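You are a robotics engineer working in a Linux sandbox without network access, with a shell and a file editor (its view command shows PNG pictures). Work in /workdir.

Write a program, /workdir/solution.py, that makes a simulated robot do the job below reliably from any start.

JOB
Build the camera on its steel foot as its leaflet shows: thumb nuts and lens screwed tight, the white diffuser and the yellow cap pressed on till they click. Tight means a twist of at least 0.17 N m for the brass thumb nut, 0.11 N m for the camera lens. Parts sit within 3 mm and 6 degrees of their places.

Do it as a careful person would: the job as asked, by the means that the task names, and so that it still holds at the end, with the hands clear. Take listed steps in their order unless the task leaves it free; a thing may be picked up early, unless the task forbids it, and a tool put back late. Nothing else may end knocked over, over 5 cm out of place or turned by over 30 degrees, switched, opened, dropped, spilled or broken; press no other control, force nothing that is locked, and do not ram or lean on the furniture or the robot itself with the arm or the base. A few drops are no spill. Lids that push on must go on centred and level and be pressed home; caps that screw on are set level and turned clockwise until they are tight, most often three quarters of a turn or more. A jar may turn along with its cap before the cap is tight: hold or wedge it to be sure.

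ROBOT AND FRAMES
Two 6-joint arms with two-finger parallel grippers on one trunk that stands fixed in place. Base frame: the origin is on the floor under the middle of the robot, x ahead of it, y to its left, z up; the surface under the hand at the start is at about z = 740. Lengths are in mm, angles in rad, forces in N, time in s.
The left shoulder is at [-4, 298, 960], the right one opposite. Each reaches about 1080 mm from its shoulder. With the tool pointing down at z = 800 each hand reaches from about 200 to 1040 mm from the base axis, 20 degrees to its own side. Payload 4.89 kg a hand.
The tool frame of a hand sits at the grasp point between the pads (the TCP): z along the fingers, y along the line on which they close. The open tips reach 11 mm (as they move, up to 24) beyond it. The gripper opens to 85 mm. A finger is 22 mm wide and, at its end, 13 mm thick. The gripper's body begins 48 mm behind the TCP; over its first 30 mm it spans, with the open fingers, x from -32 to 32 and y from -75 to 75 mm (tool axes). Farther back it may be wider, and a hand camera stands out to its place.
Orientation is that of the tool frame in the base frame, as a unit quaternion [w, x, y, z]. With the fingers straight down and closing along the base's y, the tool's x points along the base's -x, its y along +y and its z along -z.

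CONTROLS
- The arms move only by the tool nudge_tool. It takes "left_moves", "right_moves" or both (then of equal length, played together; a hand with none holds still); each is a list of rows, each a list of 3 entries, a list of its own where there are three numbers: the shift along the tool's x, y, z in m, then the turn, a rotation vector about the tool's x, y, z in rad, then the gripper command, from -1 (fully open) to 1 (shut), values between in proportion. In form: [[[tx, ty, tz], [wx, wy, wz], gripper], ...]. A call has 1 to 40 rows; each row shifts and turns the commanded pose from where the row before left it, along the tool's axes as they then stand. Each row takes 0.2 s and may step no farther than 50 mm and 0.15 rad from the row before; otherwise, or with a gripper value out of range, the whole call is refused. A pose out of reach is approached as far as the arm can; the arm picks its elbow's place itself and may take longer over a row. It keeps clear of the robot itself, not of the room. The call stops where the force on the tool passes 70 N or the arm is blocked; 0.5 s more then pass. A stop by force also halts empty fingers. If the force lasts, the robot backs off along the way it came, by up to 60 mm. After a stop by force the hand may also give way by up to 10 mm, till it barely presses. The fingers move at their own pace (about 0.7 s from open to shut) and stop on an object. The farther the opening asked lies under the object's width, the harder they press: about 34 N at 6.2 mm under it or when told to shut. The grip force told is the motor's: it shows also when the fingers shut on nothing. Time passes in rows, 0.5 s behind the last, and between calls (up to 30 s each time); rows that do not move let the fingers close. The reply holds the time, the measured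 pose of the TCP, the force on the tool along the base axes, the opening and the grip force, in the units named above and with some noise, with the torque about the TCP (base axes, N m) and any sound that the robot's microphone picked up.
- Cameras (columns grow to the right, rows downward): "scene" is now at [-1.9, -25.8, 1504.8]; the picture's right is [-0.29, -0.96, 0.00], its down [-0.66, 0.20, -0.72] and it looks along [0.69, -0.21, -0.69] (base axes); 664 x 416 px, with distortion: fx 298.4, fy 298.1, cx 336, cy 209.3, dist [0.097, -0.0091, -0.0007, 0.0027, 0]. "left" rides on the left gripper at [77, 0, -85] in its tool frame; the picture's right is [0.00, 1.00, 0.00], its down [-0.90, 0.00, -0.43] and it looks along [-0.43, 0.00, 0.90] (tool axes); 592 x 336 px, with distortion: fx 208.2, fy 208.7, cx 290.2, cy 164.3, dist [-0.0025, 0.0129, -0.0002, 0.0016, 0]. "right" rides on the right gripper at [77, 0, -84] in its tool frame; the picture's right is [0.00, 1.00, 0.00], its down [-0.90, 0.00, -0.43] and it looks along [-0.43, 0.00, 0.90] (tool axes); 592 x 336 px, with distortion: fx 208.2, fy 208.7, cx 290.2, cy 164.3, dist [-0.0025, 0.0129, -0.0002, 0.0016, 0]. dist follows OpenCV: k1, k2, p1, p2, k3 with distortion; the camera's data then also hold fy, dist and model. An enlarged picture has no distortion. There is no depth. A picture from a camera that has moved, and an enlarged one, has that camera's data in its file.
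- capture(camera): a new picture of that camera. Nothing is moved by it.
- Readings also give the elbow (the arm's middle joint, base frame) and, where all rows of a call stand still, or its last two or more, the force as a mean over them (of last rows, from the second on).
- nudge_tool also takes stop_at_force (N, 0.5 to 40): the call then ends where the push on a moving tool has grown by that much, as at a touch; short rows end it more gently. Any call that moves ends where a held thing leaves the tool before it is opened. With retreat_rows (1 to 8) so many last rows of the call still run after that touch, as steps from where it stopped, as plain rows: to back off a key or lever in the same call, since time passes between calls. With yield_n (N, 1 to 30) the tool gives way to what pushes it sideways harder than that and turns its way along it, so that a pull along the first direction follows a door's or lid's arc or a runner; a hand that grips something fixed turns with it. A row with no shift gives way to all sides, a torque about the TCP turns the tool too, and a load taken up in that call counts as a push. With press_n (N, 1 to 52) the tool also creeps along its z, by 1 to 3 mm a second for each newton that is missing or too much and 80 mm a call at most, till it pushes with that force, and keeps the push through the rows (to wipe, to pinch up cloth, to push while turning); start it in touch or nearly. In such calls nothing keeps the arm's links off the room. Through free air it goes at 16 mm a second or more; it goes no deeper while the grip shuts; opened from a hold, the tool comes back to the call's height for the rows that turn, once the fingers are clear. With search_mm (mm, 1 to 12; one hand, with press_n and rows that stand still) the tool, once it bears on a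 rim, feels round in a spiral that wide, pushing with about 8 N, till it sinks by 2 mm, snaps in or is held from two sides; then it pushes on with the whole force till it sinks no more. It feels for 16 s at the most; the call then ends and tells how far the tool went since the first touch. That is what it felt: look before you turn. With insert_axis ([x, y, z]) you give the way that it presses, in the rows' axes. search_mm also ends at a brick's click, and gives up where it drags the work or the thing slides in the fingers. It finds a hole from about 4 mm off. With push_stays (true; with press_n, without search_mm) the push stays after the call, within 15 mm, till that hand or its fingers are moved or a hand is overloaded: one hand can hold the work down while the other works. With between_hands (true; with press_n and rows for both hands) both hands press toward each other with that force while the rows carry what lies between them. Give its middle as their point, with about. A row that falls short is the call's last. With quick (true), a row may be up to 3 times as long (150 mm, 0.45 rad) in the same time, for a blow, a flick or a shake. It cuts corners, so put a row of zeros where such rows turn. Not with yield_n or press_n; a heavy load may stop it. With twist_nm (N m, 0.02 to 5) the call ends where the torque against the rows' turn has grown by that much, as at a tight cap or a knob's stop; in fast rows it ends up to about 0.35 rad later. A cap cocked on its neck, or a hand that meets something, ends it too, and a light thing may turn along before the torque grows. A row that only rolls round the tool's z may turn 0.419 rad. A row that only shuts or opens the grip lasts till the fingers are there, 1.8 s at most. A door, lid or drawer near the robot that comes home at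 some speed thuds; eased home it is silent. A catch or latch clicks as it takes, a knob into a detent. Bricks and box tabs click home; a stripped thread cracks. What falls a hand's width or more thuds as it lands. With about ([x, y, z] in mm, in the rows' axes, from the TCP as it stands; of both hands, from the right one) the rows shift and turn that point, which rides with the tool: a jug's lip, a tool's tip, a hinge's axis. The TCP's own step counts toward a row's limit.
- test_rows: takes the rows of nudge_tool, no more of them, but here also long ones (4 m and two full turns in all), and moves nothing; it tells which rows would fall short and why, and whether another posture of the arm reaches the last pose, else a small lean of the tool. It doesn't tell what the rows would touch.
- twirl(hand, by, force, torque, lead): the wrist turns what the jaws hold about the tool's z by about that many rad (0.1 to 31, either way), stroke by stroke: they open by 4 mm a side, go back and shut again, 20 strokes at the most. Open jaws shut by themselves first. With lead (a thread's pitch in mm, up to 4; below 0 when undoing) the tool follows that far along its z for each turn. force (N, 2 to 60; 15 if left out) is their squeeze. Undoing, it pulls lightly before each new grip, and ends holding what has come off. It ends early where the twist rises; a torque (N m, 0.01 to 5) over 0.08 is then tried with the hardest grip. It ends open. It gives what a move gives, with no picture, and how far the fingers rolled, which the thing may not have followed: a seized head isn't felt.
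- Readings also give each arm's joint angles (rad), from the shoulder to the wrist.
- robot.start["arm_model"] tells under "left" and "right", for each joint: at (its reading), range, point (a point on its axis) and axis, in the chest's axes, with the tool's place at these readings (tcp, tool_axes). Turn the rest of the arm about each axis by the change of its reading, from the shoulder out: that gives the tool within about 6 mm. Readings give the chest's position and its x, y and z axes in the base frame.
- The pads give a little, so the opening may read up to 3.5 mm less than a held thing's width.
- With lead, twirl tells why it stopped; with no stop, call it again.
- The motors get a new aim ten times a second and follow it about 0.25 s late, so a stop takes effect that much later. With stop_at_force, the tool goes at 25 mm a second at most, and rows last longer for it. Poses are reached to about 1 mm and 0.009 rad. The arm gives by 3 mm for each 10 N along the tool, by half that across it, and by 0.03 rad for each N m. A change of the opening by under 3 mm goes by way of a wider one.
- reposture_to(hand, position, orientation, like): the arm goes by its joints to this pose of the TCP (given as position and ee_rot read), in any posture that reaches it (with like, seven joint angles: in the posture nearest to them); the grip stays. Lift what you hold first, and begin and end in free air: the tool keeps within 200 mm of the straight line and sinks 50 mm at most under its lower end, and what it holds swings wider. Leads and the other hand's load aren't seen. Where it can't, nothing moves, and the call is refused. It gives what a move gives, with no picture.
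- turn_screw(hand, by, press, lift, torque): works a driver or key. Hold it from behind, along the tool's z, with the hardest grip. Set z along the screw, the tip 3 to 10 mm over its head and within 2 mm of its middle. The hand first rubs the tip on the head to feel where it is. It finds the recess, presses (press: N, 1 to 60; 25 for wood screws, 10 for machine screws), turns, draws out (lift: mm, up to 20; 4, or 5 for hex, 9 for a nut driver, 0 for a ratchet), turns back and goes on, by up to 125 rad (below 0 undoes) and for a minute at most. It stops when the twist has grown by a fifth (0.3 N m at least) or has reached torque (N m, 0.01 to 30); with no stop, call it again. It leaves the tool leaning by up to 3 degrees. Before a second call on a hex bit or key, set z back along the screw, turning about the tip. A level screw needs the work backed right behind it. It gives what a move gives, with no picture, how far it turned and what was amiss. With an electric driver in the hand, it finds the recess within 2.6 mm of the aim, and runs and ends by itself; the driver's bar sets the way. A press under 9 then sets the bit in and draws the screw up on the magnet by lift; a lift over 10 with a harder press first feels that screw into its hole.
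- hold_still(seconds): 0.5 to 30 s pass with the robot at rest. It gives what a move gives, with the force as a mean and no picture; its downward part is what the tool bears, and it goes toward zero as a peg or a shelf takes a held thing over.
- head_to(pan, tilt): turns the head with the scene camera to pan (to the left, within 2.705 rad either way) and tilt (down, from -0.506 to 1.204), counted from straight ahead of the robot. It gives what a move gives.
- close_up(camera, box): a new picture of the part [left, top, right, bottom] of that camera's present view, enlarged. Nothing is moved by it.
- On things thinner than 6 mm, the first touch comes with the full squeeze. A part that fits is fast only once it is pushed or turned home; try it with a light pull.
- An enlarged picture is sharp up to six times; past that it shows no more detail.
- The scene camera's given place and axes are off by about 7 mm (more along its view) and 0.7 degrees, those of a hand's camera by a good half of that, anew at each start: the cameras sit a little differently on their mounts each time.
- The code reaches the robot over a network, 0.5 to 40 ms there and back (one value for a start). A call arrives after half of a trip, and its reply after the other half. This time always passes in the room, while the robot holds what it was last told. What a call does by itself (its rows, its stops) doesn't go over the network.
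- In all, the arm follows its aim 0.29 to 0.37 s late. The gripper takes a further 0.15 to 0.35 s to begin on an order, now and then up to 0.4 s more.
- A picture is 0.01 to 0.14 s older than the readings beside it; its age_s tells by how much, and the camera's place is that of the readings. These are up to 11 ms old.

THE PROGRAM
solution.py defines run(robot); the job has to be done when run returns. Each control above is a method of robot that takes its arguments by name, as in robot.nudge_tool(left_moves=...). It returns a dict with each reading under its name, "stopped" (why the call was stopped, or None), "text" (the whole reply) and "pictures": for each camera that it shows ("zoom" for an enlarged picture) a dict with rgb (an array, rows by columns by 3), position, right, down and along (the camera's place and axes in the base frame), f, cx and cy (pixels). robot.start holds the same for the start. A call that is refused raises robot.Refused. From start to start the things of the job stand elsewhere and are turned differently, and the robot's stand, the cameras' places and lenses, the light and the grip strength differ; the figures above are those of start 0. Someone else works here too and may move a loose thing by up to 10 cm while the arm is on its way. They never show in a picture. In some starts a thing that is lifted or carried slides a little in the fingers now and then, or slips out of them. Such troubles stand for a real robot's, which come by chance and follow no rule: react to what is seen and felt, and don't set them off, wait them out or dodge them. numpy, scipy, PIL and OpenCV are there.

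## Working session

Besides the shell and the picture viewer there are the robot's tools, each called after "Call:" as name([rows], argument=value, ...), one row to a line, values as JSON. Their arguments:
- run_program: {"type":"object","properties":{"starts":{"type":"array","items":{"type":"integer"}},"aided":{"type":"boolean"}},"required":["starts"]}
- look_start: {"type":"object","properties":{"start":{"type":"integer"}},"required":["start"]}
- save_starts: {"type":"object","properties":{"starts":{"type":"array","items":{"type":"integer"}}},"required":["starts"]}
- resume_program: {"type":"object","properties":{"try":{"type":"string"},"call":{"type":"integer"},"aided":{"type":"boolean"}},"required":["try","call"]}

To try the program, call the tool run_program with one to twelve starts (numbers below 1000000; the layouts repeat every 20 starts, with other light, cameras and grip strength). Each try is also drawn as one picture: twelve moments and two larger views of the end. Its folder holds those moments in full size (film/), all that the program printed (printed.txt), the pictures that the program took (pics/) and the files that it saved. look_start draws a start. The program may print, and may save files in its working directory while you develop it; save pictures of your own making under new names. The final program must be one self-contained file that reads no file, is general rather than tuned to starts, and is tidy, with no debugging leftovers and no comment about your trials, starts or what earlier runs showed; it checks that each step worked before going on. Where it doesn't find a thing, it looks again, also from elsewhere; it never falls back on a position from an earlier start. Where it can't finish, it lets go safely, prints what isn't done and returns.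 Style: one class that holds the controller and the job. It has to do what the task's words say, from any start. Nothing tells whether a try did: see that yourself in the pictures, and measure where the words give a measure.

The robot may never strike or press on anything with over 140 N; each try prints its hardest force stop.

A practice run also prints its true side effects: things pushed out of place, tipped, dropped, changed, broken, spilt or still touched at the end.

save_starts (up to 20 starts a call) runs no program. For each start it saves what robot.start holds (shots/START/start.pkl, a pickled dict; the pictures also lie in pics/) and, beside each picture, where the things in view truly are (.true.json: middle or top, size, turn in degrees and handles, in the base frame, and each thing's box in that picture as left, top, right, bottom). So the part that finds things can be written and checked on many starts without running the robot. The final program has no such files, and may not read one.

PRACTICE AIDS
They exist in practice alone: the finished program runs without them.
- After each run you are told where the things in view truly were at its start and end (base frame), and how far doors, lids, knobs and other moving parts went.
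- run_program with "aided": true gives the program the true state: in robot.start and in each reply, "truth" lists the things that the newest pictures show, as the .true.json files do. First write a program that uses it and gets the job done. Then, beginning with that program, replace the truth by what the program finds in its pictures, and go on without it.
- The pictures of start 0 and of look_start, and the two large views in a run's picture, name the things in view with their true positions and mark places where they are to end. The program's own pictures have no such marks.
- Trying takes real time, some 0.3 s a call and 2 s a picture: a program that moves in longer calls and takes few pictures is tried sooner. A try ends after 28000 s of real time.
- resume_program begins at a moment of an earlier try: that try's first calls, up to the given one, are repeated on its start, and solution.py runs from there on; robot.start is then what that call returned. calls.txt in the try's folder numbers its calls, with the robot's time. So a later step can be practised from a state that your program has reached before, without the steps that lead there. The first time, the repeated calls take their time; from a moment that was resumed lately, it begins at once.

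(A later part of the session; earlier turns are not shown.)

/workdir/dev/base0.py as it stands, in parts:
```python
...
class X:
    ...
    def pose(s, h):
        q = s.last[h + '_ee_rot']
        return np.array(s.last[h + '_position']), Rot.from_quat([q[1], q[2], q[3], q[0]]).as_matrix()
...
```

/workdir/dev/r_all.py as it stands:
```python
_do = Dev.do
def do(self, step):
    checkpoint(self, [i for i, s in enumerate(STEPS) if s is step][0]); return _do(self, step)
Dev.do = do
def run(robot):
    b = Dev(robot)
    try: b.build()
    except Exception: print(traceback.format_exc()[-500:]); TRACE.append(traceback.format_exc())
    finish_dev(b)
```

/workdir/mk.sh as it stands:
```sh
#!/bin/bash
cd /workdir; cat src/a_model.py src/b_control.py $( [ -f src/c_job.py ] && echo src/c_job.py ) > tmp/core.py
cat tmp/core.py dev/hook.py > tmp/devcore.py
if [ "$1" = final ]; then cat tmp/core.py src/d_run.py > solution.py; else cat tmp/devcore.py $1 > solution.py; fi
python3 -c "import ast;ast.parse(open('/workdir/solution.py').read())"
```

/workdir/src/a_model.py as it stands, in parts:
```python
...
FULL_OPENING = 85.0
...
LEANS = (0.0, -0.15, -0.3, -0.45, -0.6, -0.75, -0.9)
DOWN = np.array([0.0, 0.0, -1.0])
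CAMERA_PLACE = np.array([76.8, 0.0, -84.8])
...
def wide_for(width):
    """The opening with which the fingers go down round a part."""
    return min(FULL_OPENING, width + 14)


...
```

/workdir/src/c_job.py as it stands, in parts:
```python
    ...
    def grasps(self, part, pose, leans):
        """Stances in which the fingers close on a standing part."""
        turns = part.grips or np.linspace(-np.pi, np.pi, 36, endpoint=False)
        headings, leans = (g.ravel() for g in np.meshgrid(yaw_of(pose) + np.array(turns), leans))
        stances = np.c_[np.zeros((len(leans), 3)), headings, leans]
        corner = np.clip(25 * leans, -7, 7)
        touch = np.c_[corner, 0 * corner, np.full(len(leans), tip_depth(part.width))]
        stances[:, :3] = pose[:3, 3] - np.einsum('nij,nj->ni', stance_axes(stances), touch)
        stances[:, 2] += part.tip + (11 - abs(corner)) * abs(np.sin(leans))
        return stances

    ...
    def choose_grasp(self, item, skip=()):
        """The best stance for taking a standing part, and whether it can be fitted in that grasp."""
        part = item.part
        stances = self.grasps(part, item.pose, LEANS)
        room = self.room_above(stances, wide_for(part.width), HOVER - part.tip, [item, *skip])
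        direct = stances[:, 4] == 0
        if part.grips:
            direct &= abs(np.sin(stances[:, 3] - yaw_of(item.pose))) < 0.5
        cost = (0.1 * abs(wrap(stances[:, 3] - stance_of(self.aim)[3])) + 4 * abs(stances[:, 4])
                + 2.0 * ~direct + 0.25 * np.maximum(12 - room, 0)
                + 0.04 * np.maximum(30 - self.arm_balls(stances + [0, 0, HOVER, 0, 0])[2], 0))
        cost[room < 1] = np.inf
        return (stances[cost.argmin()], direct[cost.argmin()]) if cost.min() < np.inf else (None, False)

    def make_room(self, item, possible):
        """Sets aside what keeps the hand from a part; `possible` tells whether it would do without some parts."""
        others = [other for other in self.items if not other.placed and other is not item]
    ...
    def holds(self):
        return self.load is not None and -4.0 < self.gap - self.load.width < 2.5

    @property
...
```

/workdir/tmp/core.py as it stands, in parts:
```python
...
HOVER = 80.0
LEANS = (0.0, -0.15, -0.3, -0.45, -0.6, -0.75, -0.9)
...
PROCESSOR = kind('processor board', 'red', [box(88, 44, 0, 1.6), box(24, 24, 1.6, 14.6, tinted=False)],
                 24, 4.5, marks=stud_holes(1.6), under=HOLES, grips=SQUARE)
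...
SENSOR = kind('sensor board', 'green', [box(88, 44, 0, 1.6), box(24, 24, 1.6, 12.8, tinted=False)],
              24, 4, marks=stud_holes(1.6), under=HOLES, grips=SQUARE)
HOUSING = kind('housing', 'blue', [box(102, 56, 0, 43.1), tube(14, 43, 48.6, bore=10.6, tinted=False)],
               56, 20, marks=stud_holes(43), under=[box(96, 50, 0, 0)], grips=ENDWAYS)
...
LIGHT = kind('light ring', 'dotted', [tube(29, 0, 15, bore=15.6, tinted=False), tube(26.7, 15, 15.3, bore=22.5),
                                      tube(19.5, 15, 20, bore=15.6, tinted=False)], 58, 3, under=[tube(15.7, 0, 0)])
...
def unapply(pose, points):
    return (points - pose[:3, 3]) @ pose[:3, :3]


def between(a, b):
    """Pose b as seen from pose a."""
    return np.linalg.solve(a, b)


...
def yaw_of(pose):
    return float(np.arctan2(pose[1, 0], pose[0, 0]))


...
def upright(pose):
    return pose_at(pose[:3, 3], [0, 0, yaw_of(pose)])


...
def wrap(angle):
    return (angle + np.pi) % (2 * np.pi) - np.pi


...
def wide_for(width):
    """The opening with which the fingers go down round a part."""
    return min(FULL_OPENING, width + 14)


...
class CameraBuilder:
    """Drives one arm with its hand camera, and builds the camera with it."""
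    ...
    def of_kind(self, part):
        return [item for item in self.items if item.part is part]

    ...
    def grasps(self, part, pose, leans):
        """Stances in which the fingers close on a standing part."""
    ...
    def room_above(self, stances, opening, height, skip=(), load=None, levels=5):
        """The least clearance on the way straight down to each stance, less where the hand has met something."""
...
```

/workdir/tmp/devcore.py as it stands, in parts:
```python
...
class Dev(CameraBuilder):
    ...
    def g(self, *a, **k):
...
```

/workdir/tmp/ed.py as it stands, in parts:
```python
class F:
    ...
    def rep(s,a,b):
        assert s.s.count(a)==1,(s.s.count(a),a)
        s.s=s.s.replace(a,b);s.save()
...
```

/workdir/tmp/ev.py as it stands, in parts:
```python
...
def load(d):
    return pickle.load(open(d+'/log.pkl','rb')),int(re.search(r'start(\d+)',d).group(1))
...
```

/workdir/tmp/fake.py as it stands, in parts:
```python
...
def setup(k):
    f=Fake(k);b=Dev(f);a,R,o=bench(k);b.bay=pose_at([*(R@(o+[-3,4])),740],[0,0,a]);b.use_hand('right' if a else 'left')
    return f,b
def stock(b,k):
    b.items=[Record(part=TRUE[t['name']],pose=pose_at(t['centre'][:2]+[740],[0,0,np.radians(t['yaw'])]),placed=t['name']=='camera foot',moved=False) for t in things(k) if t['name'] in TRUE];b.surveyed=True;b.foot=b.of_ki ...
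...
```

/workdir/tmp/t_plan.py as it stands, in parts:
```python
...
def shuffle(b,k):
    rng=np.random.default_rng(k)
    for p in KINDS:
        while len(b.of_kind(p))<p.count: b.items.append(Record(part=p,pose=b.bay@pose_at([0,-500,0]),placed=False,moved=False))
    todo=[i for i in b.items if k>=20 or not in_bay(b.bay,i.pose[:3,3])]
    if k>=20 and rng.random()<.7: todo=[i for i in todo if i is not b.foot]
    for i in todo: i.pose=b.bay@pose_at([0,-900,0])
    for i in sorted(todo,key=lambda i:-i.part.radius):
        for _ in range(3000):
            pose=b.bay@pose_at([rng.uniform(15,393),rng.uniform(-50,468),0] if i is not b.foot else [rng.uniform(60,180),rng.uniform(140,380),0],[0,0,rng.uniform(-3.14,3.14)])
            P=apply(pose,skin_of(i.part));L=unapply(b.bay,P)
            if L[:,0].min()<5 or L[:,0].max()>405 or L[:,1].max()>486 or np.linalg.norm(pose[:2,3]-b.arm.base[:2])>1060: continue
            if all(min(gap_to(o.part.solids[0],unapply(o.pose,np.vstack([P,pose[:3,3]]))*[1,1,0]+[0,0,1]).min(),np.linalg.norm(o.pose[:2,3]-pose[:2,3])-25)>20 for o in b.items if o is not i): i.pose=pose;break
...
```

```bash
cd /workdir/tmp; export OMP_NUM_THREADS=1 OPENBLAS_NUM_THREADS=1; cat > t_dist2.py <<'E'
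from fake import *
D={}
for k in range(20):
    f,b=setup(k);stock(b,k)
    for i in b.items: D.setdefault(i.part.name,[]).append([*unapply(b.bay,i.pose[:3,3])[:2].round().astype(int),round(np.degrees(yaw_of(between(b.bay,i.pose))))%180])
for n,v in D.items():
    v=np.array(v);print(n,'u',v[:,0].min(),v[:,0].max(),'v',v[:,1].min(),v[:,1].max())
    if n in('housing','processor board','sensor board','steel foot'): print('   ',v.tolist())
E
python3 t_dist2.py
```

```text
steel foot u 59 173 v 151 374
    [[143, 290, 78], [110, 236, 2], [108, 151, 123], [102, 238, 80], [102, 224, 27], [130, 255, 94], [122, 247, 86], [146, 158, 88], [111, 207, 67], [116, 196, 163], [92, 267, 163], [59, 374, 92], [116, 230, 90], [84, 237, 93], [101, 251, 177], [173, 290, 4], [154, 249, 76], [116, 230, 90], [129, 211, 101], [72, 256, 5]]
processor board u 28 347 v 182 460
    [[323, 460, 0], [239, 335, 177], [147, 453, 162], [197, 408, 110], [347, 415, 122], [235, 424, 132], [193, 432, 178], [330, 280, 65], [326, 261, 101], [93, 407, 109], [233, 419, 87], [218, 336, 168], [233, 453, 172], [181, 438, 3], [247, 410, 115], [28, 426, 92], [238, 418, 77], [237, 182, 41], [241, 412, 77], [206, 406, 94]]
spacer u 27 388 v -45 380
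sensor board u 72 358 v -38 422
    [[248, 281, 99], [225, 231, 94], [310, 389, 91], [200, 217, 86], [259, 249, 96], [273, 29, 138], [358, 404, 121], [244, 327, 88], [72, 379, 150], [170, 360, 91], [242, 110, 176], [188, -38, 23], [210, 244, 96], [218, 184, 121], [108, 422, 107], [125, 40, 114], [114, 100, 124], [230, 269, 175], [348, 410, 14], [219, 296, 91]]
housing u 65 341 v -38 152
    [[259, 24, 163], [194, 73, 136], [266, 42, 88], [94, 69, 151], [245, 111, 86], [143, -36, 174], [236, 152, 88], [341, 105, 18], [280, 36, 92], [88, -17, 13], [330, -6, 152], [201, 143, 59], [140, 54, 99], [221, 14, 93], [149, -36, 4], [307, 22, 41], [65, -38, 157], [174, -15, 176], [235, -4, 22], [337, 61, 39]]
colour filter u 42 393 v -50 333
focus ring u 38 379 v 91 460
light ring u 39 377 v 2 422
thumb nut u 4 375 v 51 467
lens u 31 373 v 86 456
diffuser u 32 371 v 24 390
dust cap u 46 373 v -53 371
```

```bash
cd /workdir/tmp; export OMP_NUM_THREADS=1 OPENBLAS_NUM_THREADS=1; python3 - <<'E'
s=open('t_plan.py').read()
s=s.replace("[rng.uniform(15,393),rng.uniform(-50,468),0] if","[rng.uniform(15,393 if i.part.radius<40 else 365),rng.uniform(*{'housing':(-45,200),'processor board':(180,465),'sensor board':(-45,430)}.get(i.part.name,(-50,468))),0] if")
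open('t_plan.py','w').write(s)
E
(timeout 560 python3 t_plan.py $(seq 100 169) > o2.txt 2>&1 &); timeout 560 python3 t_plan.py $(seq 170 239) > o3.txt 2>&1; cat o2.txt o3.txt | wc -l; cat o2.txt o3.txt | grep 'FAIL\|NOWAY' | cut -c1-220
```

```text
140
116 0 FAIL the hand has no room at the processor board[(array([347., 362.]), 994, 0.7)]right 1
119 3 foot' foot [112. 308.   0.] FAIL the hand has no room at the housing[(array([280., -39.]), 718, 0.4)]left 6
126 2 FAIL the hand has no room at the housing[(array([345., -29.]), 762, 3.0)]left 5
136 1 FAIL the hand has no room at the sensor board[(array([ 77., 410.]), 917, 2.8)]right 4
147 1 FAIL the hand has no room at the processor board[(array([337., 375.]), 999, -0.9)]right 1
154 6 FAIL the hand has no room at the light ring[(array([168., 458.]), 1040, 2.2)]right 13
185 1 FAIL the hand has no room at the processor board[(array([264., 340.]), 931, 0.9)]right 1
225 0 FAIL the hand has no room at the processor board[(array([333., 423.]), 1038, 2.5)]right 1
```

```bash
cd /workdir/tmp; export OMP_NUM_THREADS=1 OPENBLAS_NUM_THREADS=1; cat > t_why.py <<'E'
from t_plan import *
for k,part in ((116,PROCESSOR),(119,HOUSING),(126,HOUSING),(136,SENSOR),(147,PROCESSOR),(154,LIGHT),(185,PROCESSOR),(225,PROCESSOR)):
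    f,b=setup(k%20);stock(b,k%20);shuffle(b,k);it=b.of_kind(part)[0]
    print(k,part.name,unapply(b.bay,it.pose[:3,3]).round(),'heading rel bay %.2f'%yaw_of(between(b.bay,it.pose)))
    rp=Record(**{**vars(part),'grips':()})
    st=b.grasps(rp,b.bay@upright(between(b.bay,it.pose)*np.array([[0,0,0,1]]*4)+np.diag([1,1,1,0])),LEANS)
    for skip,name in (([i for i in b.items if not i.placed],'alone'),):
        room=b.room_above(st,wide_for(part.width),HOVER-part.tip,skip).reshape(len(LEANS),36)
        print('  any heading best lean:',room.max(0).round().astype(int).tolist())
        s2=b.grasps(part,it.pose,LEANS);r2=b.room_above(s2,wide_for(part.width),HOVER-part.tip,skip).reshape(len(LEANS),-1)
        if part.grips: print('  own',r2.max(0).round(),r2.argmax(0),wrap(s2[:len(part.grips),3]-yaw_of(b.bay)).round(2))
E
python3 t_why.py
```

```text
116 processor board [347. 362.   0.] heading rel bay 0.69
  any heading best lean: [12, 27, 33, 33, -6, -27, 18, 32, 24, 18, 14, 0, -21, -42, -75, -82, -82, -82, -82, -82, -82, -82, -82, -82, -82, -82, -82, -82, -82, -82, -82, -82, -82, -76, -47, -20]
  own [-82. -82.  -4. -40.] [0 0 3 5] [ 0.69  2.26 -2.46 -0.88]
119 housing [280. -39.   0.] heading rel bay 0.40
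  any heading best lean: [0, -3, -13, -17, -11, -4, -2, -6, -8, -8, -8, -6, -3, 0, 5, -2, -10, -17, -25, -17, -9, 3, 11, 15, 23, 30, 37, 43, 39, 31, 27, 22, 17, 11, 3, -34]
  own [ -6. -16.] [5 6] [ 0.4  -2.74]
126 housing [345. -29.   0.] heading rel bay 3.01
  any heading best lean: [-17, -14, -11, -7, -1, 7, 7, 4, 2, 2, 2, 4, 7, 7, -1, -7, -11, -14, -15, -10, -4, 4, 14, 22, 23, 22, 21, 25, 31, 36, 32, 26, 21, 13, 2, -14]
  own [-23. -14.] [2 0] [ 3.01 -0.13]
136 sensor board [ 77. 410.   0.] heading rel bay 2.82
  any heading best lean: [11, 16, 26, 33, 35, 24, -23, -10, 35, 35, 35, 35, 35, 35, 35, 30, -5, -5, -5, -5, -5, -5, -5, -5, -5, -5, -5, -5, -5, -5, -5, -5, -5, -5, -5, 10]
  own [-5. -3. -5. -5.] [0 2 0 0] [ 2.82 -1.89 -0.32  1.25]
147 processor board [337. 375.   0.] heading rel bay -0.85
  any heading best lean: [-3, 19, 30, 33, -3, -31, 15, 33, 33, 28, 23, 1, -15, -45, -78, -87, -87, -87, -87, -87, -87, -87, -87, -87, -87, -87, -87, -87, -87, -87, -87, -87, -87, -84, -55, -28]
  own [-49. -87. -87.  -7.] [5 0 0 3] [-0.85  0.72  2.29 -2.42]
154 light ring [168. 458.   0.] heading rel bay 2.23
  any heading best lean: [-74, -49, -27, -12, -2, 0, -30, -5, 14, 13, 16, 0, -19, -44, -74, -111, -127, -127, -127, -127, -127, -127, -127, -127, -127, -127, -127, -127, -127, -127, -127, -127, -127, -127, -126, -101]
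185 processor board [264. 340.   0.] heading rel bay 0.90
  any heading best lean: [36, 37, 37, 37, 15, -31, -1, 37, 37, 37, 37, 37, 36, 33, -3, -19, -19, -19, -19, -19, -19, -19, -19, -19, -19, -19, -19, -19, -19, -19, -19, -19, -19, -19, 15, 33]
  own [-19. -19. -33.  -7.] [0 0 2 4] [ 0.9   2.47 -2.25 -0.68]
225 processor board [333. 423.   0.] heading rel bay 2.55
  any heading best lean: [-46, -23, -8, 11, 12, -31, -4, 30, 30, 20, -5, -24, -42, -73, -111, -126, -126, -126, -126, -126, -126, -126, -126, -126, -126, -126, -126, -126, -126, -126, -126, -126, -126, -125, -99, -71]
  own [-126.  -17. -125. -126.] [0 4 2 0] [ 2.55 -2.17 -0.59  0.98]
```

```bash
cd /workdir/tmp; export OMP_NUM_THREADS=1 OPENBLAS_NUM_THREADS=1; cat > e5.py <<'E'
from ed import *
a=F('a_model.py')
a.rep("    return min(FULL_OPENING, width + 14)","    return min(FULL_OPENING, 1.06 * width + 13)")
a.rep("DOWN = np.array","SKEWS = (0.0, -0.33, 0.33)\nDOWN = np.array")
c=F('c_job.py')
c.rep('''        turns = part.grips or np.linspace(-np.pi, np.pi, 36, endpoint=False)
        headings, leans = (g.ravel() for g in np.meshgrid(yaw_of(pose) + np.array(turns), leans))
''','''        turns = np.add.outer(part.grips, SKEWS).ravel() if part.grips else np.linspace(-np.pi, np.pi, 36, False)
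        headings, leans = (g.ravel() for g in np.meshgrid(yaw_of(pose) + turns, leans))
''')
c.rep('''        """The best stance for taking a standing part, and whether it can be fitted in that grasp."""
        part = item.part
        stances = self.grasps(part, item.pose, LEANS)
        room = self.room_above(stances, wide_for(part.width), HOVER - part.tip, [item, *skip])
        direct = stances[:, 4] == 0
        if part.grips:
            direct &= abs(np.sin(stances[:, 3] - yaw_of(item.pose))) < 0.5
''','''        """The best stance for taking a standing part, and whether it can be fitted in that grasp.

        A box is taken askew only where the fixed things leave no room to take it squarely.
        """
        part, way = item.part, (wide_for(item.part.width), HOVER - item.part.tip)
        stances = self.grasps(part, item.pose, LEANS)
        if part.grips:
            square = stances[abs(np.sin(2 * (stances[:, 3] - yaw_of(item.pose)))) < 0.1]
            if self.room_above(square, *way, [other for other in self.items if not other.placed]).max() > 1:
                stances = square
        room = self.room_above(stances, *way, [item, *skip])
        direct = stances[:, 4] == 0
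        if part.grips:
            direct &= abs(np.sin(stances[:, 3] - yaw_of(item.pose))) < 0.1
''')
c.rep('''        return self.load is not None and -4.0 < self.gap - self.load.width < 2.5
''','''        """Whether the fingers' opening fits the load, which is wider where it was taken askew."""
        if self.load is None:
            return False
        return -4.0 < self.gap - self.load.width < 2.5 + 35 * abs(self.load.pose[1, 0] * self.load.pose[1, 1])
''')
E
python3 e5.py; cd ..; ./mk.sh dev/r_all.py; cd tmp;  (timeout 560 python3 t_plan.py $(seq 0 19) 116 119 126 136 147 154 185 225 $(seq 240 279) > o2.txt 2>&1 &); timeout 560 python3 t_plan.py $(seq 280 349) > o3.txt 2>&1; cat o2.txt o3.txt | wc -l; head -28 o2.txt | tr '\n' ';' | cut -c1-900; echo;  cat o2.txt o3.txt | grep 'FAIL\|NOWAY' | cut -c1-220
```

```text
138
0 5  15;1 7  18;2 7  17;3 7  17;4 8  19;5 7  16;6 5  16;7 5  17;8 5  15;9 7  18;10 5  16;11 7 foot'(-0.3) foot [ 95. 249.   0.] 19;12 4  15;13 9  20;14 6  16;15 10 light(-0.9) 16;16 7  16;17 6  16;18 7  16;19 9  18;116 10  19;119 11 foot' foot [112. 308.   0.] 21;126 9  17;136 7  16;147 10  19;154 6 FAIL the hand has no room at the light ring[(array([168., 458.]), 1040, 2.2)]right 13;185 7  17;225 10  17;

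154 6 FAIL the hand has no room at the light ring[(array([168., 458.]), 1040, 2.2)]right 13
```

```bash
cd /workdir/tmp; export OMP_NUM_THREADS=1 OPENBLAS_NUM_THREADS=1; cat > t_why2.py <<'E'
from t_plan import *
f,b=setup(15);stock(b,15);it=b.of_kind(LIGHT)[0];part=LIGHT
print(unapply(b.bay,it.pose[:3,3]))
st=b.grasps(part,it.pose,LEANS)
for o in (72,74.5): print(o,b.room_above(st,o,HOVER-part.tip,[i for i in b.items if not i.placed]).reshape(len(LEANS),36).max(1))
E
python3 t_why2.py; grep -h 'grip(' ../runs/019_start75/trace.txt | grep True | cut -c1-110 | tail -8; grep -h 'grip(' ../runs/02*/trace.txt | grep -c . ;  grep -h 'grip(' ../runs/02*/trace.txt | sed 's/\]) ->.*//' | awk '{print $NF}' | sort | uniq -c
```

```text
[377.14 422.     0.  ]
72 [-106.68  -70.49  -36.17   -2.21   12.8    12.36    2.31]
74.5 [-106.68  -70.49  -36.17   -2.34   12.84   12.36    1.79]
c375 grip(rec,[828.69 -54.7  770.26   2.62   0.  ]) -> True F[0.4, -0.4, 0.6] gap 24.6 held [828.64 -55.1   -0
c414 grip(rec,[ 690.53 -150.1   771.46   -1.05    0.  ]) -> True F[-0.1, 1.2, -0.6] gap 20.1 held [ 690.49 -15
c450 grip(rec,[ 928.48 -147.33  805.38   -0.52    0.  ]) -> True F[0.4, 0.9, 0.9] gap 29.8 held [ 928.23 -148.
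c492 grip(rec,[ 937.1  -240.28  764.59    0.17    0.  ]) -> True F[-0.6, 0.1, 0.1] gap 41.5 held [ 937.24 -240
c534 grip(rec,[1059.57 -250.3   765.1    -2.79   -0.6 ]) -> True F[-0.3, 1.0, 0.6] gap 57.5 held [1064.45 -248
c549 grip(rec,[ 884.48 -393.09  762.25    1.57    0.  ]) -> True F[0.9, 0.2, 0.1] gap 57.5 held [ 884.7  -393.
c570 grip(rec,[ 905.78 -317.84  761.25    1.57    0.  ]) -> True F[0.9, -0.5, -0.3] gap 57.4 held [ 906.3  -31
c592 grip(rec,[ 764.19 -284.81  766.71    1.57    0.  ]) -> True F[0.5, 0.1, -0.3] gap 36.7 held [ 764.05 -284
212
     10 -0.15
     11 -0.3
     17 -0.45
      8 -0.6
      2 -0.75
      1 -0.9
    163 0.
```

```bash
cd /workdir; cat > dev/r_skew.py <<'E'
_grasps = Dev.grasps
def grasps(self, part, pose, leans):
    s = _grasps(self, part, pose, leans)
    done = self.__dict__.setdefault('skewed', set())
    if part.grips and part.name not in done and len(leans) > 1:
        off = abs(np.sin(2 * (s[:, 3] - yaw_of(pose)))) > 0.1
        s = s[off & ((s[:, 4] < -0.4) if int(self.foot.pose[0, 3]) % 2 else True)]
    return s
_choose = CameraBuilder.choose_grasp
def choose_grasp(self, item, skip=()):
    part = item.part
    if not part.grips or part.name in self.__dict__.setdefault('skewed', set()): return _choose(self, item, skip)
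    s = self.grasps(part, item.pose, LEANS); room = self.room_above(s, wide_for(part.width), HOVER - part.tip, [item, *skip])
    if room.max() < 3: self.skewed.add(part.name); return _choose(self, item, skip)
    return s[(room.clip(max=10) + 4 * s[:, 4]).argmax()], False
_grip = Dev.grip
def grip(self, load, stance):
    r = _grip(self, load, stance)
    if r: self.__dict__.setdefault('skewed', set()).add(load.item.part.name)
    return r
Dev.grasps, Dev.choose_grasp, Dev.grip = grasps, choose_grasp, grip
Dev.press = lambda self, step: None
E
cat dev/r_all.py >> dev/r_skew.py; ./mk.sh dev/r_skew.py
```

```text
(no output)
```

Call:
run_program(starts=[27,38,34,39], aided=true)

```text
start 27: the program ran to its end; ended at 1226 s after 512 calls; force stops 0; side effects: none; picture: runs/022_start27/film.png
truly, at the start (base frame, mm): camera foot middle [750.0, -237.0, 773.0], turned 43.0 degrees; processor board middle [967.0, -281.0, 748.0], turned 20.0 degrees; brass spacer middle [721.0, -434.0, 749.0], turned 37.0 degrees; brass spacer middle [853.0, -292.0, 749.0], turned 78.0 degrees; sensor board middle [939.0, -187.0, 747.0], turned -137.0 degrees; camera housing middle [851.0, -412.0, 764.0], turned -27.0 degrees; colour filter middle [804.0, -74.0, 747.0], turned -179.0 degrees; focus ring middle [906.0, -10.0, 746.0], turned 53.0 degrees; light ring middle [681.0, -376.0, 750.0], turned -70.0 degrees; brass thumb nut middle [1072.0, -197.0, 747.0], turned -60.0 degrees; brass thumb nut middle [857.0, -146.0, 747.0], turned -41.0 degrees; camera lens middle [743.0, -105.0, 772.0], turned 159.0 degrees; diffuser ring middle [659.0, -167.0, 744.0], turned -175.0 degrees; dust cap middle [925.0, -110.0, 746.0], turned 124.0 degrees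; blue lead middle [529.0, -404.0, 743.0]; blue plug middle [610.0, -461.0, 746.0], turned -135.0 degrees
truly, at the end (base frame, mm): camera foot middle [750.0, -237.0, 773.0], turned 42.0 degrees; brass spacer middle [778.0, -212.0, 768.0], turned 39.0 degrees; brass spacer middle [723.0, -261.0, 768.0], turned 79.0 degrees; sensor board middle [749.0, -237.0, 784.0], turned -138.0 degrees; camera housing middle [750.0, -236.0, 778.0], turned -138.0 degrees; colour filter middle [750.0, -237.0, 804.0], turned 174.0 degrees; focus ring middle [751.0, -237.0, 827.0], turned 45.0 degrees; light ring middle [750.0, -237.0, 843.0], turned -72.0 degrees; brass thumb nut middle [777.0, -212.0, 804.0], turned -57.0 degrees; brass thumb nut middle [723.0, -262.0, 804.0], turned -68.0 degrees; camera lens middle [750.0, -236.0, 830.0], turned 165.0 degrees; diffuser ring middle [750.0, -237.0, 852.0], turned -172.0 degrees; dust cap middle [750.0, -236.0, 863.0], turned 126.0 degrees; blue plug middle [610.0, -461.0, 746.0], turned -135.0 degrees; blue lead middle [529.0, -404.0, 743.0]; blue plug middle [586.0, -486.0, 746.0], turned -135.0 degrees
The camera is built.

start 38: the program ran to its end; ended at 1194 s after 508 calls; force stops 0; side effects: none; picture: runs/022_start38/film.png
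truly, at the start (base frame, mm): camera foot middle [631.0, 316.0, 773.0], turned 101.0 degrees; processor board middle [743.0, 517.0, 748.0], turned 77.0 degrees; brass spacer middle [644.0, 116.0, 749.0], turned 26.0 degrees; brass spacer middle [616.0, 199.0, 749.0], turned -74.0 degrees; sensor board middle [850.0, 515.0, 747.0], turned 14.0 degrees; camera housing middle [737.0, 101.0, 764.0], turned 22.0 degrees; colour filter middle [895.0, 259.0, 747.0], turned 97.0 degrees; focus ring middle [865.0, 365.0, 746.0], turned 145.0 degrees; light ring middle [643.0, 524.0, 750.0], turned -178.0 degrees; brass thumb nut middle [676.0, 182.0, 747.0], turned -76.0 degrees; brass thumb nut middle [806.0, 265.0, 747.0], turned -103.0 degrees; camera lens middle [545.0, 191.0, 772.0], turned 147.0 degrees; diffuser ring middle [781.0, 354.0, 744.0], turned 27.0 degrees; dust cap middle [797.0, 205.0, 746.0], turned 38.0 degrees; blue lead middle [610.0, -12.0, 743.0]; red lead middle [609.0, -92.0, 743.0]
truly, at the end (base frame, mm): camera foot middle [630.0, 316.0, 773.0], turned 101.0 degrees; processor board middle [631.0, 316.0, 765.0], turned 101.0 degrees; brass spacer middle [623.0, 352.0, 768.0], turned 17.0 degrees; brass spacer middle [637.0, 279.0, 768.0], turned -75.0 degrees; sensor board middle [630.0, 316.0, 784.0], turned -80.0 degrees; camera housing middle [631.0, 316.0, 778.0], turned -79.0 degrees; colour filter middle [631.0, 316.0, 804.0], turned 56.0 degrees; focus ring middle [631.0, 315.0, 827.0], turned 145.0 degrees; light ring middle [631.0, 316.0, 843.0], turned -177.0 degrees; brass thumb nut middle [623.0, 352.0, 804.0], turned -110.0 degrees; brass thumb nut middle [637.0, 280.0, 804.0], turned -132.0 degrees; camera lens middle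 [631.0, 316.0, 830.0], turned 153.0 degrees; diffuser ring middle [631.0, 316.0, 852.0], turned 28.0 degrees; dust cap middle [631.0, 316.0, 863.0], turned 39.0 degrees; blue plug middle [708.0, 5.0, 746.0], turned -90.0 degrees; blue lead middle [610.0, -12.0, 743.0]
The camera is built.

start 34: the program ran to its end; ended at 1254 s after 478 calls; force stops 0; side effects: none; picture: runs/022_start34/film.png
truly, at the start (base frame, mm): camera foot middle [819.0, -104.0, 773.0], turned -48.0 degrees; processor board middle [1035.0, -95.0, 748.0], turned -110.0 degrees; brass spacer middle [836.0, -406.0, 749.0], turned -31.0 degrees; brass spacer middle [741.0, -150.0, 749.0], turned 116.0 degrees; sensor board middle [946.0, 12.0, 747.0], turned 62.0 degrees; camera housing middle [651.0, -341.0, 764.0], turned 139.0 degrees; colour filter middle [785.0, -183.0, 747.0], turned 153.0 degrees; focus ring middle [912.0, -196.0, 746.0], turned -172.0 degrees; light ring middle [1041.0, -237.0, 750.0], turned -167.0 degrees; brass thumb nut middle [844.0, 34.0, 747.0], turned 66.0 degrees; brass thumb nut middle [859.0, -291.0, 747.0], turned -66.0 degrees; camera lens middle [788.0, -276.0, 772.0], turned -76.0 degrees; diffuser ring middle [966.0, -320.0, 744.0], turned -135.0 degrees; dust cap middle [732.0, -222.0, 746.0], turned -60.0 degrees; red plug middle [589.0, -483.0, 746.0], turned -135.0 degrees; blue plug middle [621.0, -451.0, 746.0], turned -135.0 degrees
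truly, at the end (base frame, mm): camera foot middle [818.0, -103.0, 773.0], turned -50.0 degrees; processor board middle [818.0, -104.0, 765.0], turned -50.0 degrees; brass spacer middle [842.0, -132.0, 768.0], turned -30.0 degrees; brass spacer middle [795.0, -75.0, 768.0], turned 115.0 degrees; sensor board middle [818.0, -103.0, 784.0], turned 130.0 degrees; camera housing middle [819.0, -104.0, 778.0], turned 130.0 degrees; colour filter middle [819.0, -103.0, 804.0], turned -173.0 degrees; focus ring middle [819.0, -104.0, 827.0], turned -172.0 degrees; light ring middle [819.0, -104.0, 843.0], turned -127.0 degrees; brass thumb nut middle [842.0, -132.0, 804.0], turned 42.0 degrees; brass thumb nut middle [795.0, -75.0, 804.0], turned -104.0 degrees; camera lens middle [819.0, -104.0, 830.0], turned -69.0 degrees; diffuser ring middle [819.0, -104.0, 852.0], turned -135.0 degrees; dust cap middle [819.0, -104.0, 863.0], turned -59.0 degrees; blue plug middle [646.0, -426.0, 746.0], turned -135.0 degrees; blue lead middle [564.0, -369.0, 743.0]
The camera is built.

start 39: the program ran to its end; ended at 1191 s after 501 calls; force stops 0; side effects: none; picture: runs/022_start39/film.png
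truly, at the start (base frame, mm): camera foot middle [524.0, 461.0, 773.0], turned 5.0 degrees; processor board middle [658.0, 611.0, 748.0], turned -86.0 degrees; brass spacer middle [479.0, 322.0, 749.0], turned -74.0 degrees; brass spacer middle [567.0, 372.0, 749.0], turned -39.0 degrees; sensor board middle [671.0, 501.0, 747.0], turned 91.0 degrees; camera housing middle [789.0, 266.0, 764.0], turned 39.0 degrees; colour filter middle [638.0, 278.0, 747.0], turned -162.0 degrees; focus ring middle [734.0, 642.0, 746.0], turned -71.0 degrees; light ring middle [792.0, 422.0, 750.0], turned 67.0 degrees; brass thumb nut middle [506.0, 570.0, 747.0], turned -86.0 degrees; brass thumb nut middle [533.0, 288.0, 747.0], turned -130.0 degrees; camera lens middle [564.0, 598.0, 772.0], turned 105.0 degrees; diffuser ring middle [818.0, 595.0, 744.0], turned -2.0 degrees; dust cap middle [632.0, 330.0, 746.0], turned -165.0 degrees; red lead middle [559.0, 8.0, 743.0]; blue lead middle [560.0, 88.0, 743.0]
truly, at the end (base frame, mm): camera foot middle [523.0, 460.0, 773.0], turned 4.0 degrees; processor board middle [523.0, 460.0, 765.0], turned 5.0 degrees; brass spacer middle [486.0, 457.0, 768.0], turned -69.0 degrees; brass spacer middle [560.0, 463.0, 768.0], turned -35.0 degrees; sensor board middle [524.0, 461.0, 784.0], turned 4.0 degrees; camera housing middle [523.0, 461.0, 778.0], turned 4.0 degrees; colour filter middle [522.0, 460.0, 804.0], turned 163.0 degrees; focus ring middle [523.0, 460.0, 827.0], turned -67.0 degrees; light ring middle [523.0, 461.0, 843.0], turned 72.0 degrees; brass thumb nut middle [486.0, 458.0, 804.0], turned 179.0 degrees; brass thumb nut middle [560.0, 463.0, 804.0], turned -165.0 degrees; camera lens middle [523.0, 461.0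, 830.0], turned 112.0 degrees; diffuser ring middle [523.0, 461.0, 852.0], turned 12.0 degrees; dust cap middle [523.0, 461.0, 863.0], turned -161.0 degrees; yellow lead middle [560.0, -72.0, 743.0]; blue lead middle [560.0, 88.0, 743.0]
The camera is built.
```

```bash
cd /workdir/runs; sec(){ grep -v '^ *File\|^ *[~^]' $1/trace.txt | cut -c1-150 | awk -v k=$2 '/^== /{on=($NF==k)} on'; }; for s in 27 38 34 39; do echo "--- $s"; for k in 0 3 4; do sec 022_start$s $k | grep 'grip(\|   measure \|free' | head -6 | cut -c1-110| sed 's/F\[.*\] gap/gap/; s/held.*//' | tr '\n' '|' | sed 's/moved//g; s/measure//g; s/  */ /g' | cut -c1-330; echo; done; grep -B2 'press_home' 022_start$s/trace.txt | grep -v '^--' | cut -c1-120; done
```

```text
--- 27
 [v15] share 0.89 0.15 -0.27 -0.00 yaw -0.001|c34 grip(rec,[ 966.57 -280.61 769.66 2.25 -0.15]) -> True gap 23.8 | [v17] share 0.21 -0.01 -0.34 0.00 yaw -0.003| free [v18,v19,v20] [ 945.98 -304.29 748.36] tilt 0 share 0.98| [v22] share 1.00 0.19 -0.13 -0.00 yaw 0.000|c57 grip(rec,[ 945.79 -304.55 768.28 3.68 0. ]) -> True gap 24

 [v41] share 0.98 -0.02 -0.04 0.00 yaw 0.002|c136 grip(rec,[ 936.46 -183.3 770.2 2. -0.45]) -> True gap 24.5 | [v43] share 0.15 0.02 0.01 -0.00 yaw 0.001| free [v44,v45,v46] [ 918.34 -193.43 747.33] tilt 0 share 0.97| [v48] share 0.99 0.06 -0.11 -0.00 yaw 0.000|c159 grip(rec,[ 918.32 -193.84 767.78 3.65 0. ]) -> True gap 24.0 |

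 [v54] share 0.98 -0.10 -0.02 0.00 yaw -0.003|c185 grip(rec,[ 848.93 -409.94 782.51 2.35 -0.45]) -> True gap 56.0 | [v56] share 0.40 -0.19 -0.02 -0.00 yaw 0.009| free [v57,v58,v59] [ 848.07 -405.66 764.73] tilt 0 share 0.95| [v61] share 0.99 -0.13 -0.04 0.00 yaw -0.000|c206 grip(rec,[ 848.28 -405.94 779.68 5.24 0. ]) -> True gap

c469 nudge_tool |heard: snap|stopped in row 23 (right hand): the force on the tool changed by as much as was asked; the 
c469 lower(20,0.70,24) -> True F[-1.8, 0.6, 2.7] gap 42.8 HEARD snap STOP
c470 press_home(diffuser@<749.7 -236.6 844.5>) -> None
--- 38
 [v15] share 0.98 0.05 0.04 -0.00 yaw -0.001|c33 grip(rec,[739.18 510.7 770.34 4.16 -0.6 ]) -> True gap 24.5 | [v17] share 0.13 0.14 -0.23 0.00 yaw -0.017| free [v18,v19,v20] [711.26 393.98 748.26] tilt 0 share 0.99| [v22] share 0.98 0.03 0.08 0.00 yaw 0.000|c55 grip(rec,[711.44 394.5 768.28 1.04 0. ]) -> True gap 23.8 |

 [v40] share 0.99 -0.03 -0.01 0.00 yaw -0.000|c131 grip(rec,[849.39 507.12 769.84 -1.66 -0.6 ]) -> True gap 24.0 | [v42] share 0.21 -0.06 0.08 0.00 yaw 0.016| free [v43,v44,v45] [669.67 196.32 747.4 ] tilt 0 share 0.95| [v47] share 0.99 0.18 0.05 0.00 yaw -0.001|c152 grip(rec,[670.09 196.36 767.78 -0.02 0. ]) -> True gap 23.9 |

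 [v53] share 1.00 -0.09 0.02 -0.00 yaw 0.002|c172 grip(rec,[737.07 101.25 779.68 0.05 0. ]) -> True gap 55.9 | [v55] share 0.40 0.06 -0.13 -0.00 yaw 0.012| free [v56,v57,v58] [730.26 113.11 764.91] tilt 0 share 0.95| [v60] share 1.00 -0.07 0.06 -0.00 yaw 0.003|c195 grip(rec,[730.69 112.92 779.68 0.01 0. ]) -> True gap 56.1 |

c503 nudge_tool |heard: snap|stopped in row 25 (left hand): the force on the tool changed by as much as was asked; the c
c503 lower(20,0.70,24) -> True F[0.4, 0.0, 2.3] gap 11.6 HEARD snap STOP
c504 press_home(dust cap@<631.2 315.3 857.7>) -> None
--- 34
 [v21] share 0.98 0.05 0.05 -0.00 yaw -0.000|c46 grip(rec,[1027.17 -94.85 770.34 3.13 -0.6 ]) -> True gap 23.8 | [v23] share 0.20 0.22 0.18 0.00 yaw 0.019| free [v24,v25,v26] [ 653.2 -223.61 747.73] tilt 0 share 0.99| [v28] share 1.00 -0.17 -0.10 -0.00 yaw -0.000|c67 grip(rec,[ 653.24 -223.22 768.28 1.06 0. ]) -> True gap 24.4 |

 [v46] share 0.99 0.08 0.04 -0.00 yaw -0.001|c142 grip(rec,[941.74 13.21 770.2 2.98 -0.45]) -> True gap 30.5 | free [v47,v48,v49] [ 719.09 -148.67 747.01] tilt 0 share 0.98| [v51] share 0.98 0.04 0.09 0.00 yaw -0.000|c163 grip(rec,[ 719.17 -148.37 767.78 1.07 0. ]) -> True gap 24.1 |

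 [v57] share 0.98 -0.01 0.09 0.00 yaw 0.000|c190 grip(rec,[ 650.16 -338.49 782.51 2.09 -0.45]) -> True gap 56.0 | [v59] share 0.38 -0.27 -0.02 -0.00 yaw 0.023| free [v60,v61,v62] [ 680.01 -305.78 764.21] tilt 0 share 0.97| [v64] share 0.95 0.01 0.06 -0.00 yaw -0.000|c213 grip(rec,[ 679.88 -305.57 779.68 5.24 0. ]) -> True gap 56

c473 nudge_tool ]|heard: snap|stopped in row 29 (right hand): the force on the tool changed by as much as was asked; the
c473 lower(20,0.70,24) -> True F[-1.0, 0.4, 2.4] gap 11.6 HEARD snap STOP
c474 press_home(dust cap@<819.5 -103.7 857.6>) -> None
--- 39
 [v15] share 0.95 0.11 -0.12 -0.00 yaw 0.000|c34 grip(rec,[659.49 606.85 770.7 5.11 -0.45]) -> True gap 30.6 | [v17] share 1.00 0.08 0.02 0.00 yaw 0.014|c48 grip(rec,[676.74 390.67 768.28 4.92 0. ]) -> True gap 24.2 |

 [v35] share 0.99 0.01 -0.02 0.00 yaw -0.001|c118 grip(rec,[670.67 502.05 767.78 1.25 0. ]) -> True gap 30.2 | [v37] share 1.00 -0.08 -0.07 -0.00 yaw -0.023|c132 grip(rec,[677.11 510.42 767.78 1.36 0. ]) -> True gap 24.2 |

 [v43] share 1.00 -0.09 0.05 -0.00 yaw -0.000|c159 grip(rec,[788.82 265.93 779.68 0.34 0. ]) -> True gap 57.8 | [v45] share 0.41 0.02 -0.03 0.00 yaw -0.004| free [v46,v47,v48] [778.12 271.44 764.23] tilt 0 share 0.97| [v50] share 0.99 -0.18 -0.09 0.00 yaw -0.001|c180 grip(rec,[778.19 271.42 779.68 3.73 0. ]) -> True gap 56.1 |

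c496 nudge_tool |heard: snap|stopped in row 23 (left hand): the force on the tool changed by as much as was asked; the c
c496 lower(20,0.70,24) -> True F[0.5, 0.0, 3.4] gap 11.7 HEARD snap STOP
c497 press_home(dust cap@<523.4 460.7 857.3>) -> None
```

```bash
cd /workdir && cat mk.sh && ./mk.sh final && wc -l solution.py src/*.py && awk 'length>120' solution.py | wc -l
```

```text
#!/bin/bash
cd /workdir; cat src/a_model.py src/b_control.py $( [ -f src/c_job.py ] && echo src/c_job.py ) > tmp/core.py
cat tmp/core.py dev/hook.py > tmp/devcore.py
if [ "$1" = final ]; then cat tmp/core.py src/d_run.py > solution.py; else cat tmp/devcore.py $1 > solution.py; fi
python3 -c "import ast;ast.parse(open('/workdir/solution.py').read())"
  2008 solution.py
   896 src/a_model.py
   414 src/b_control.py
   694 src/c_job.py
     4 src/d_run.py
  4016 total
0
```

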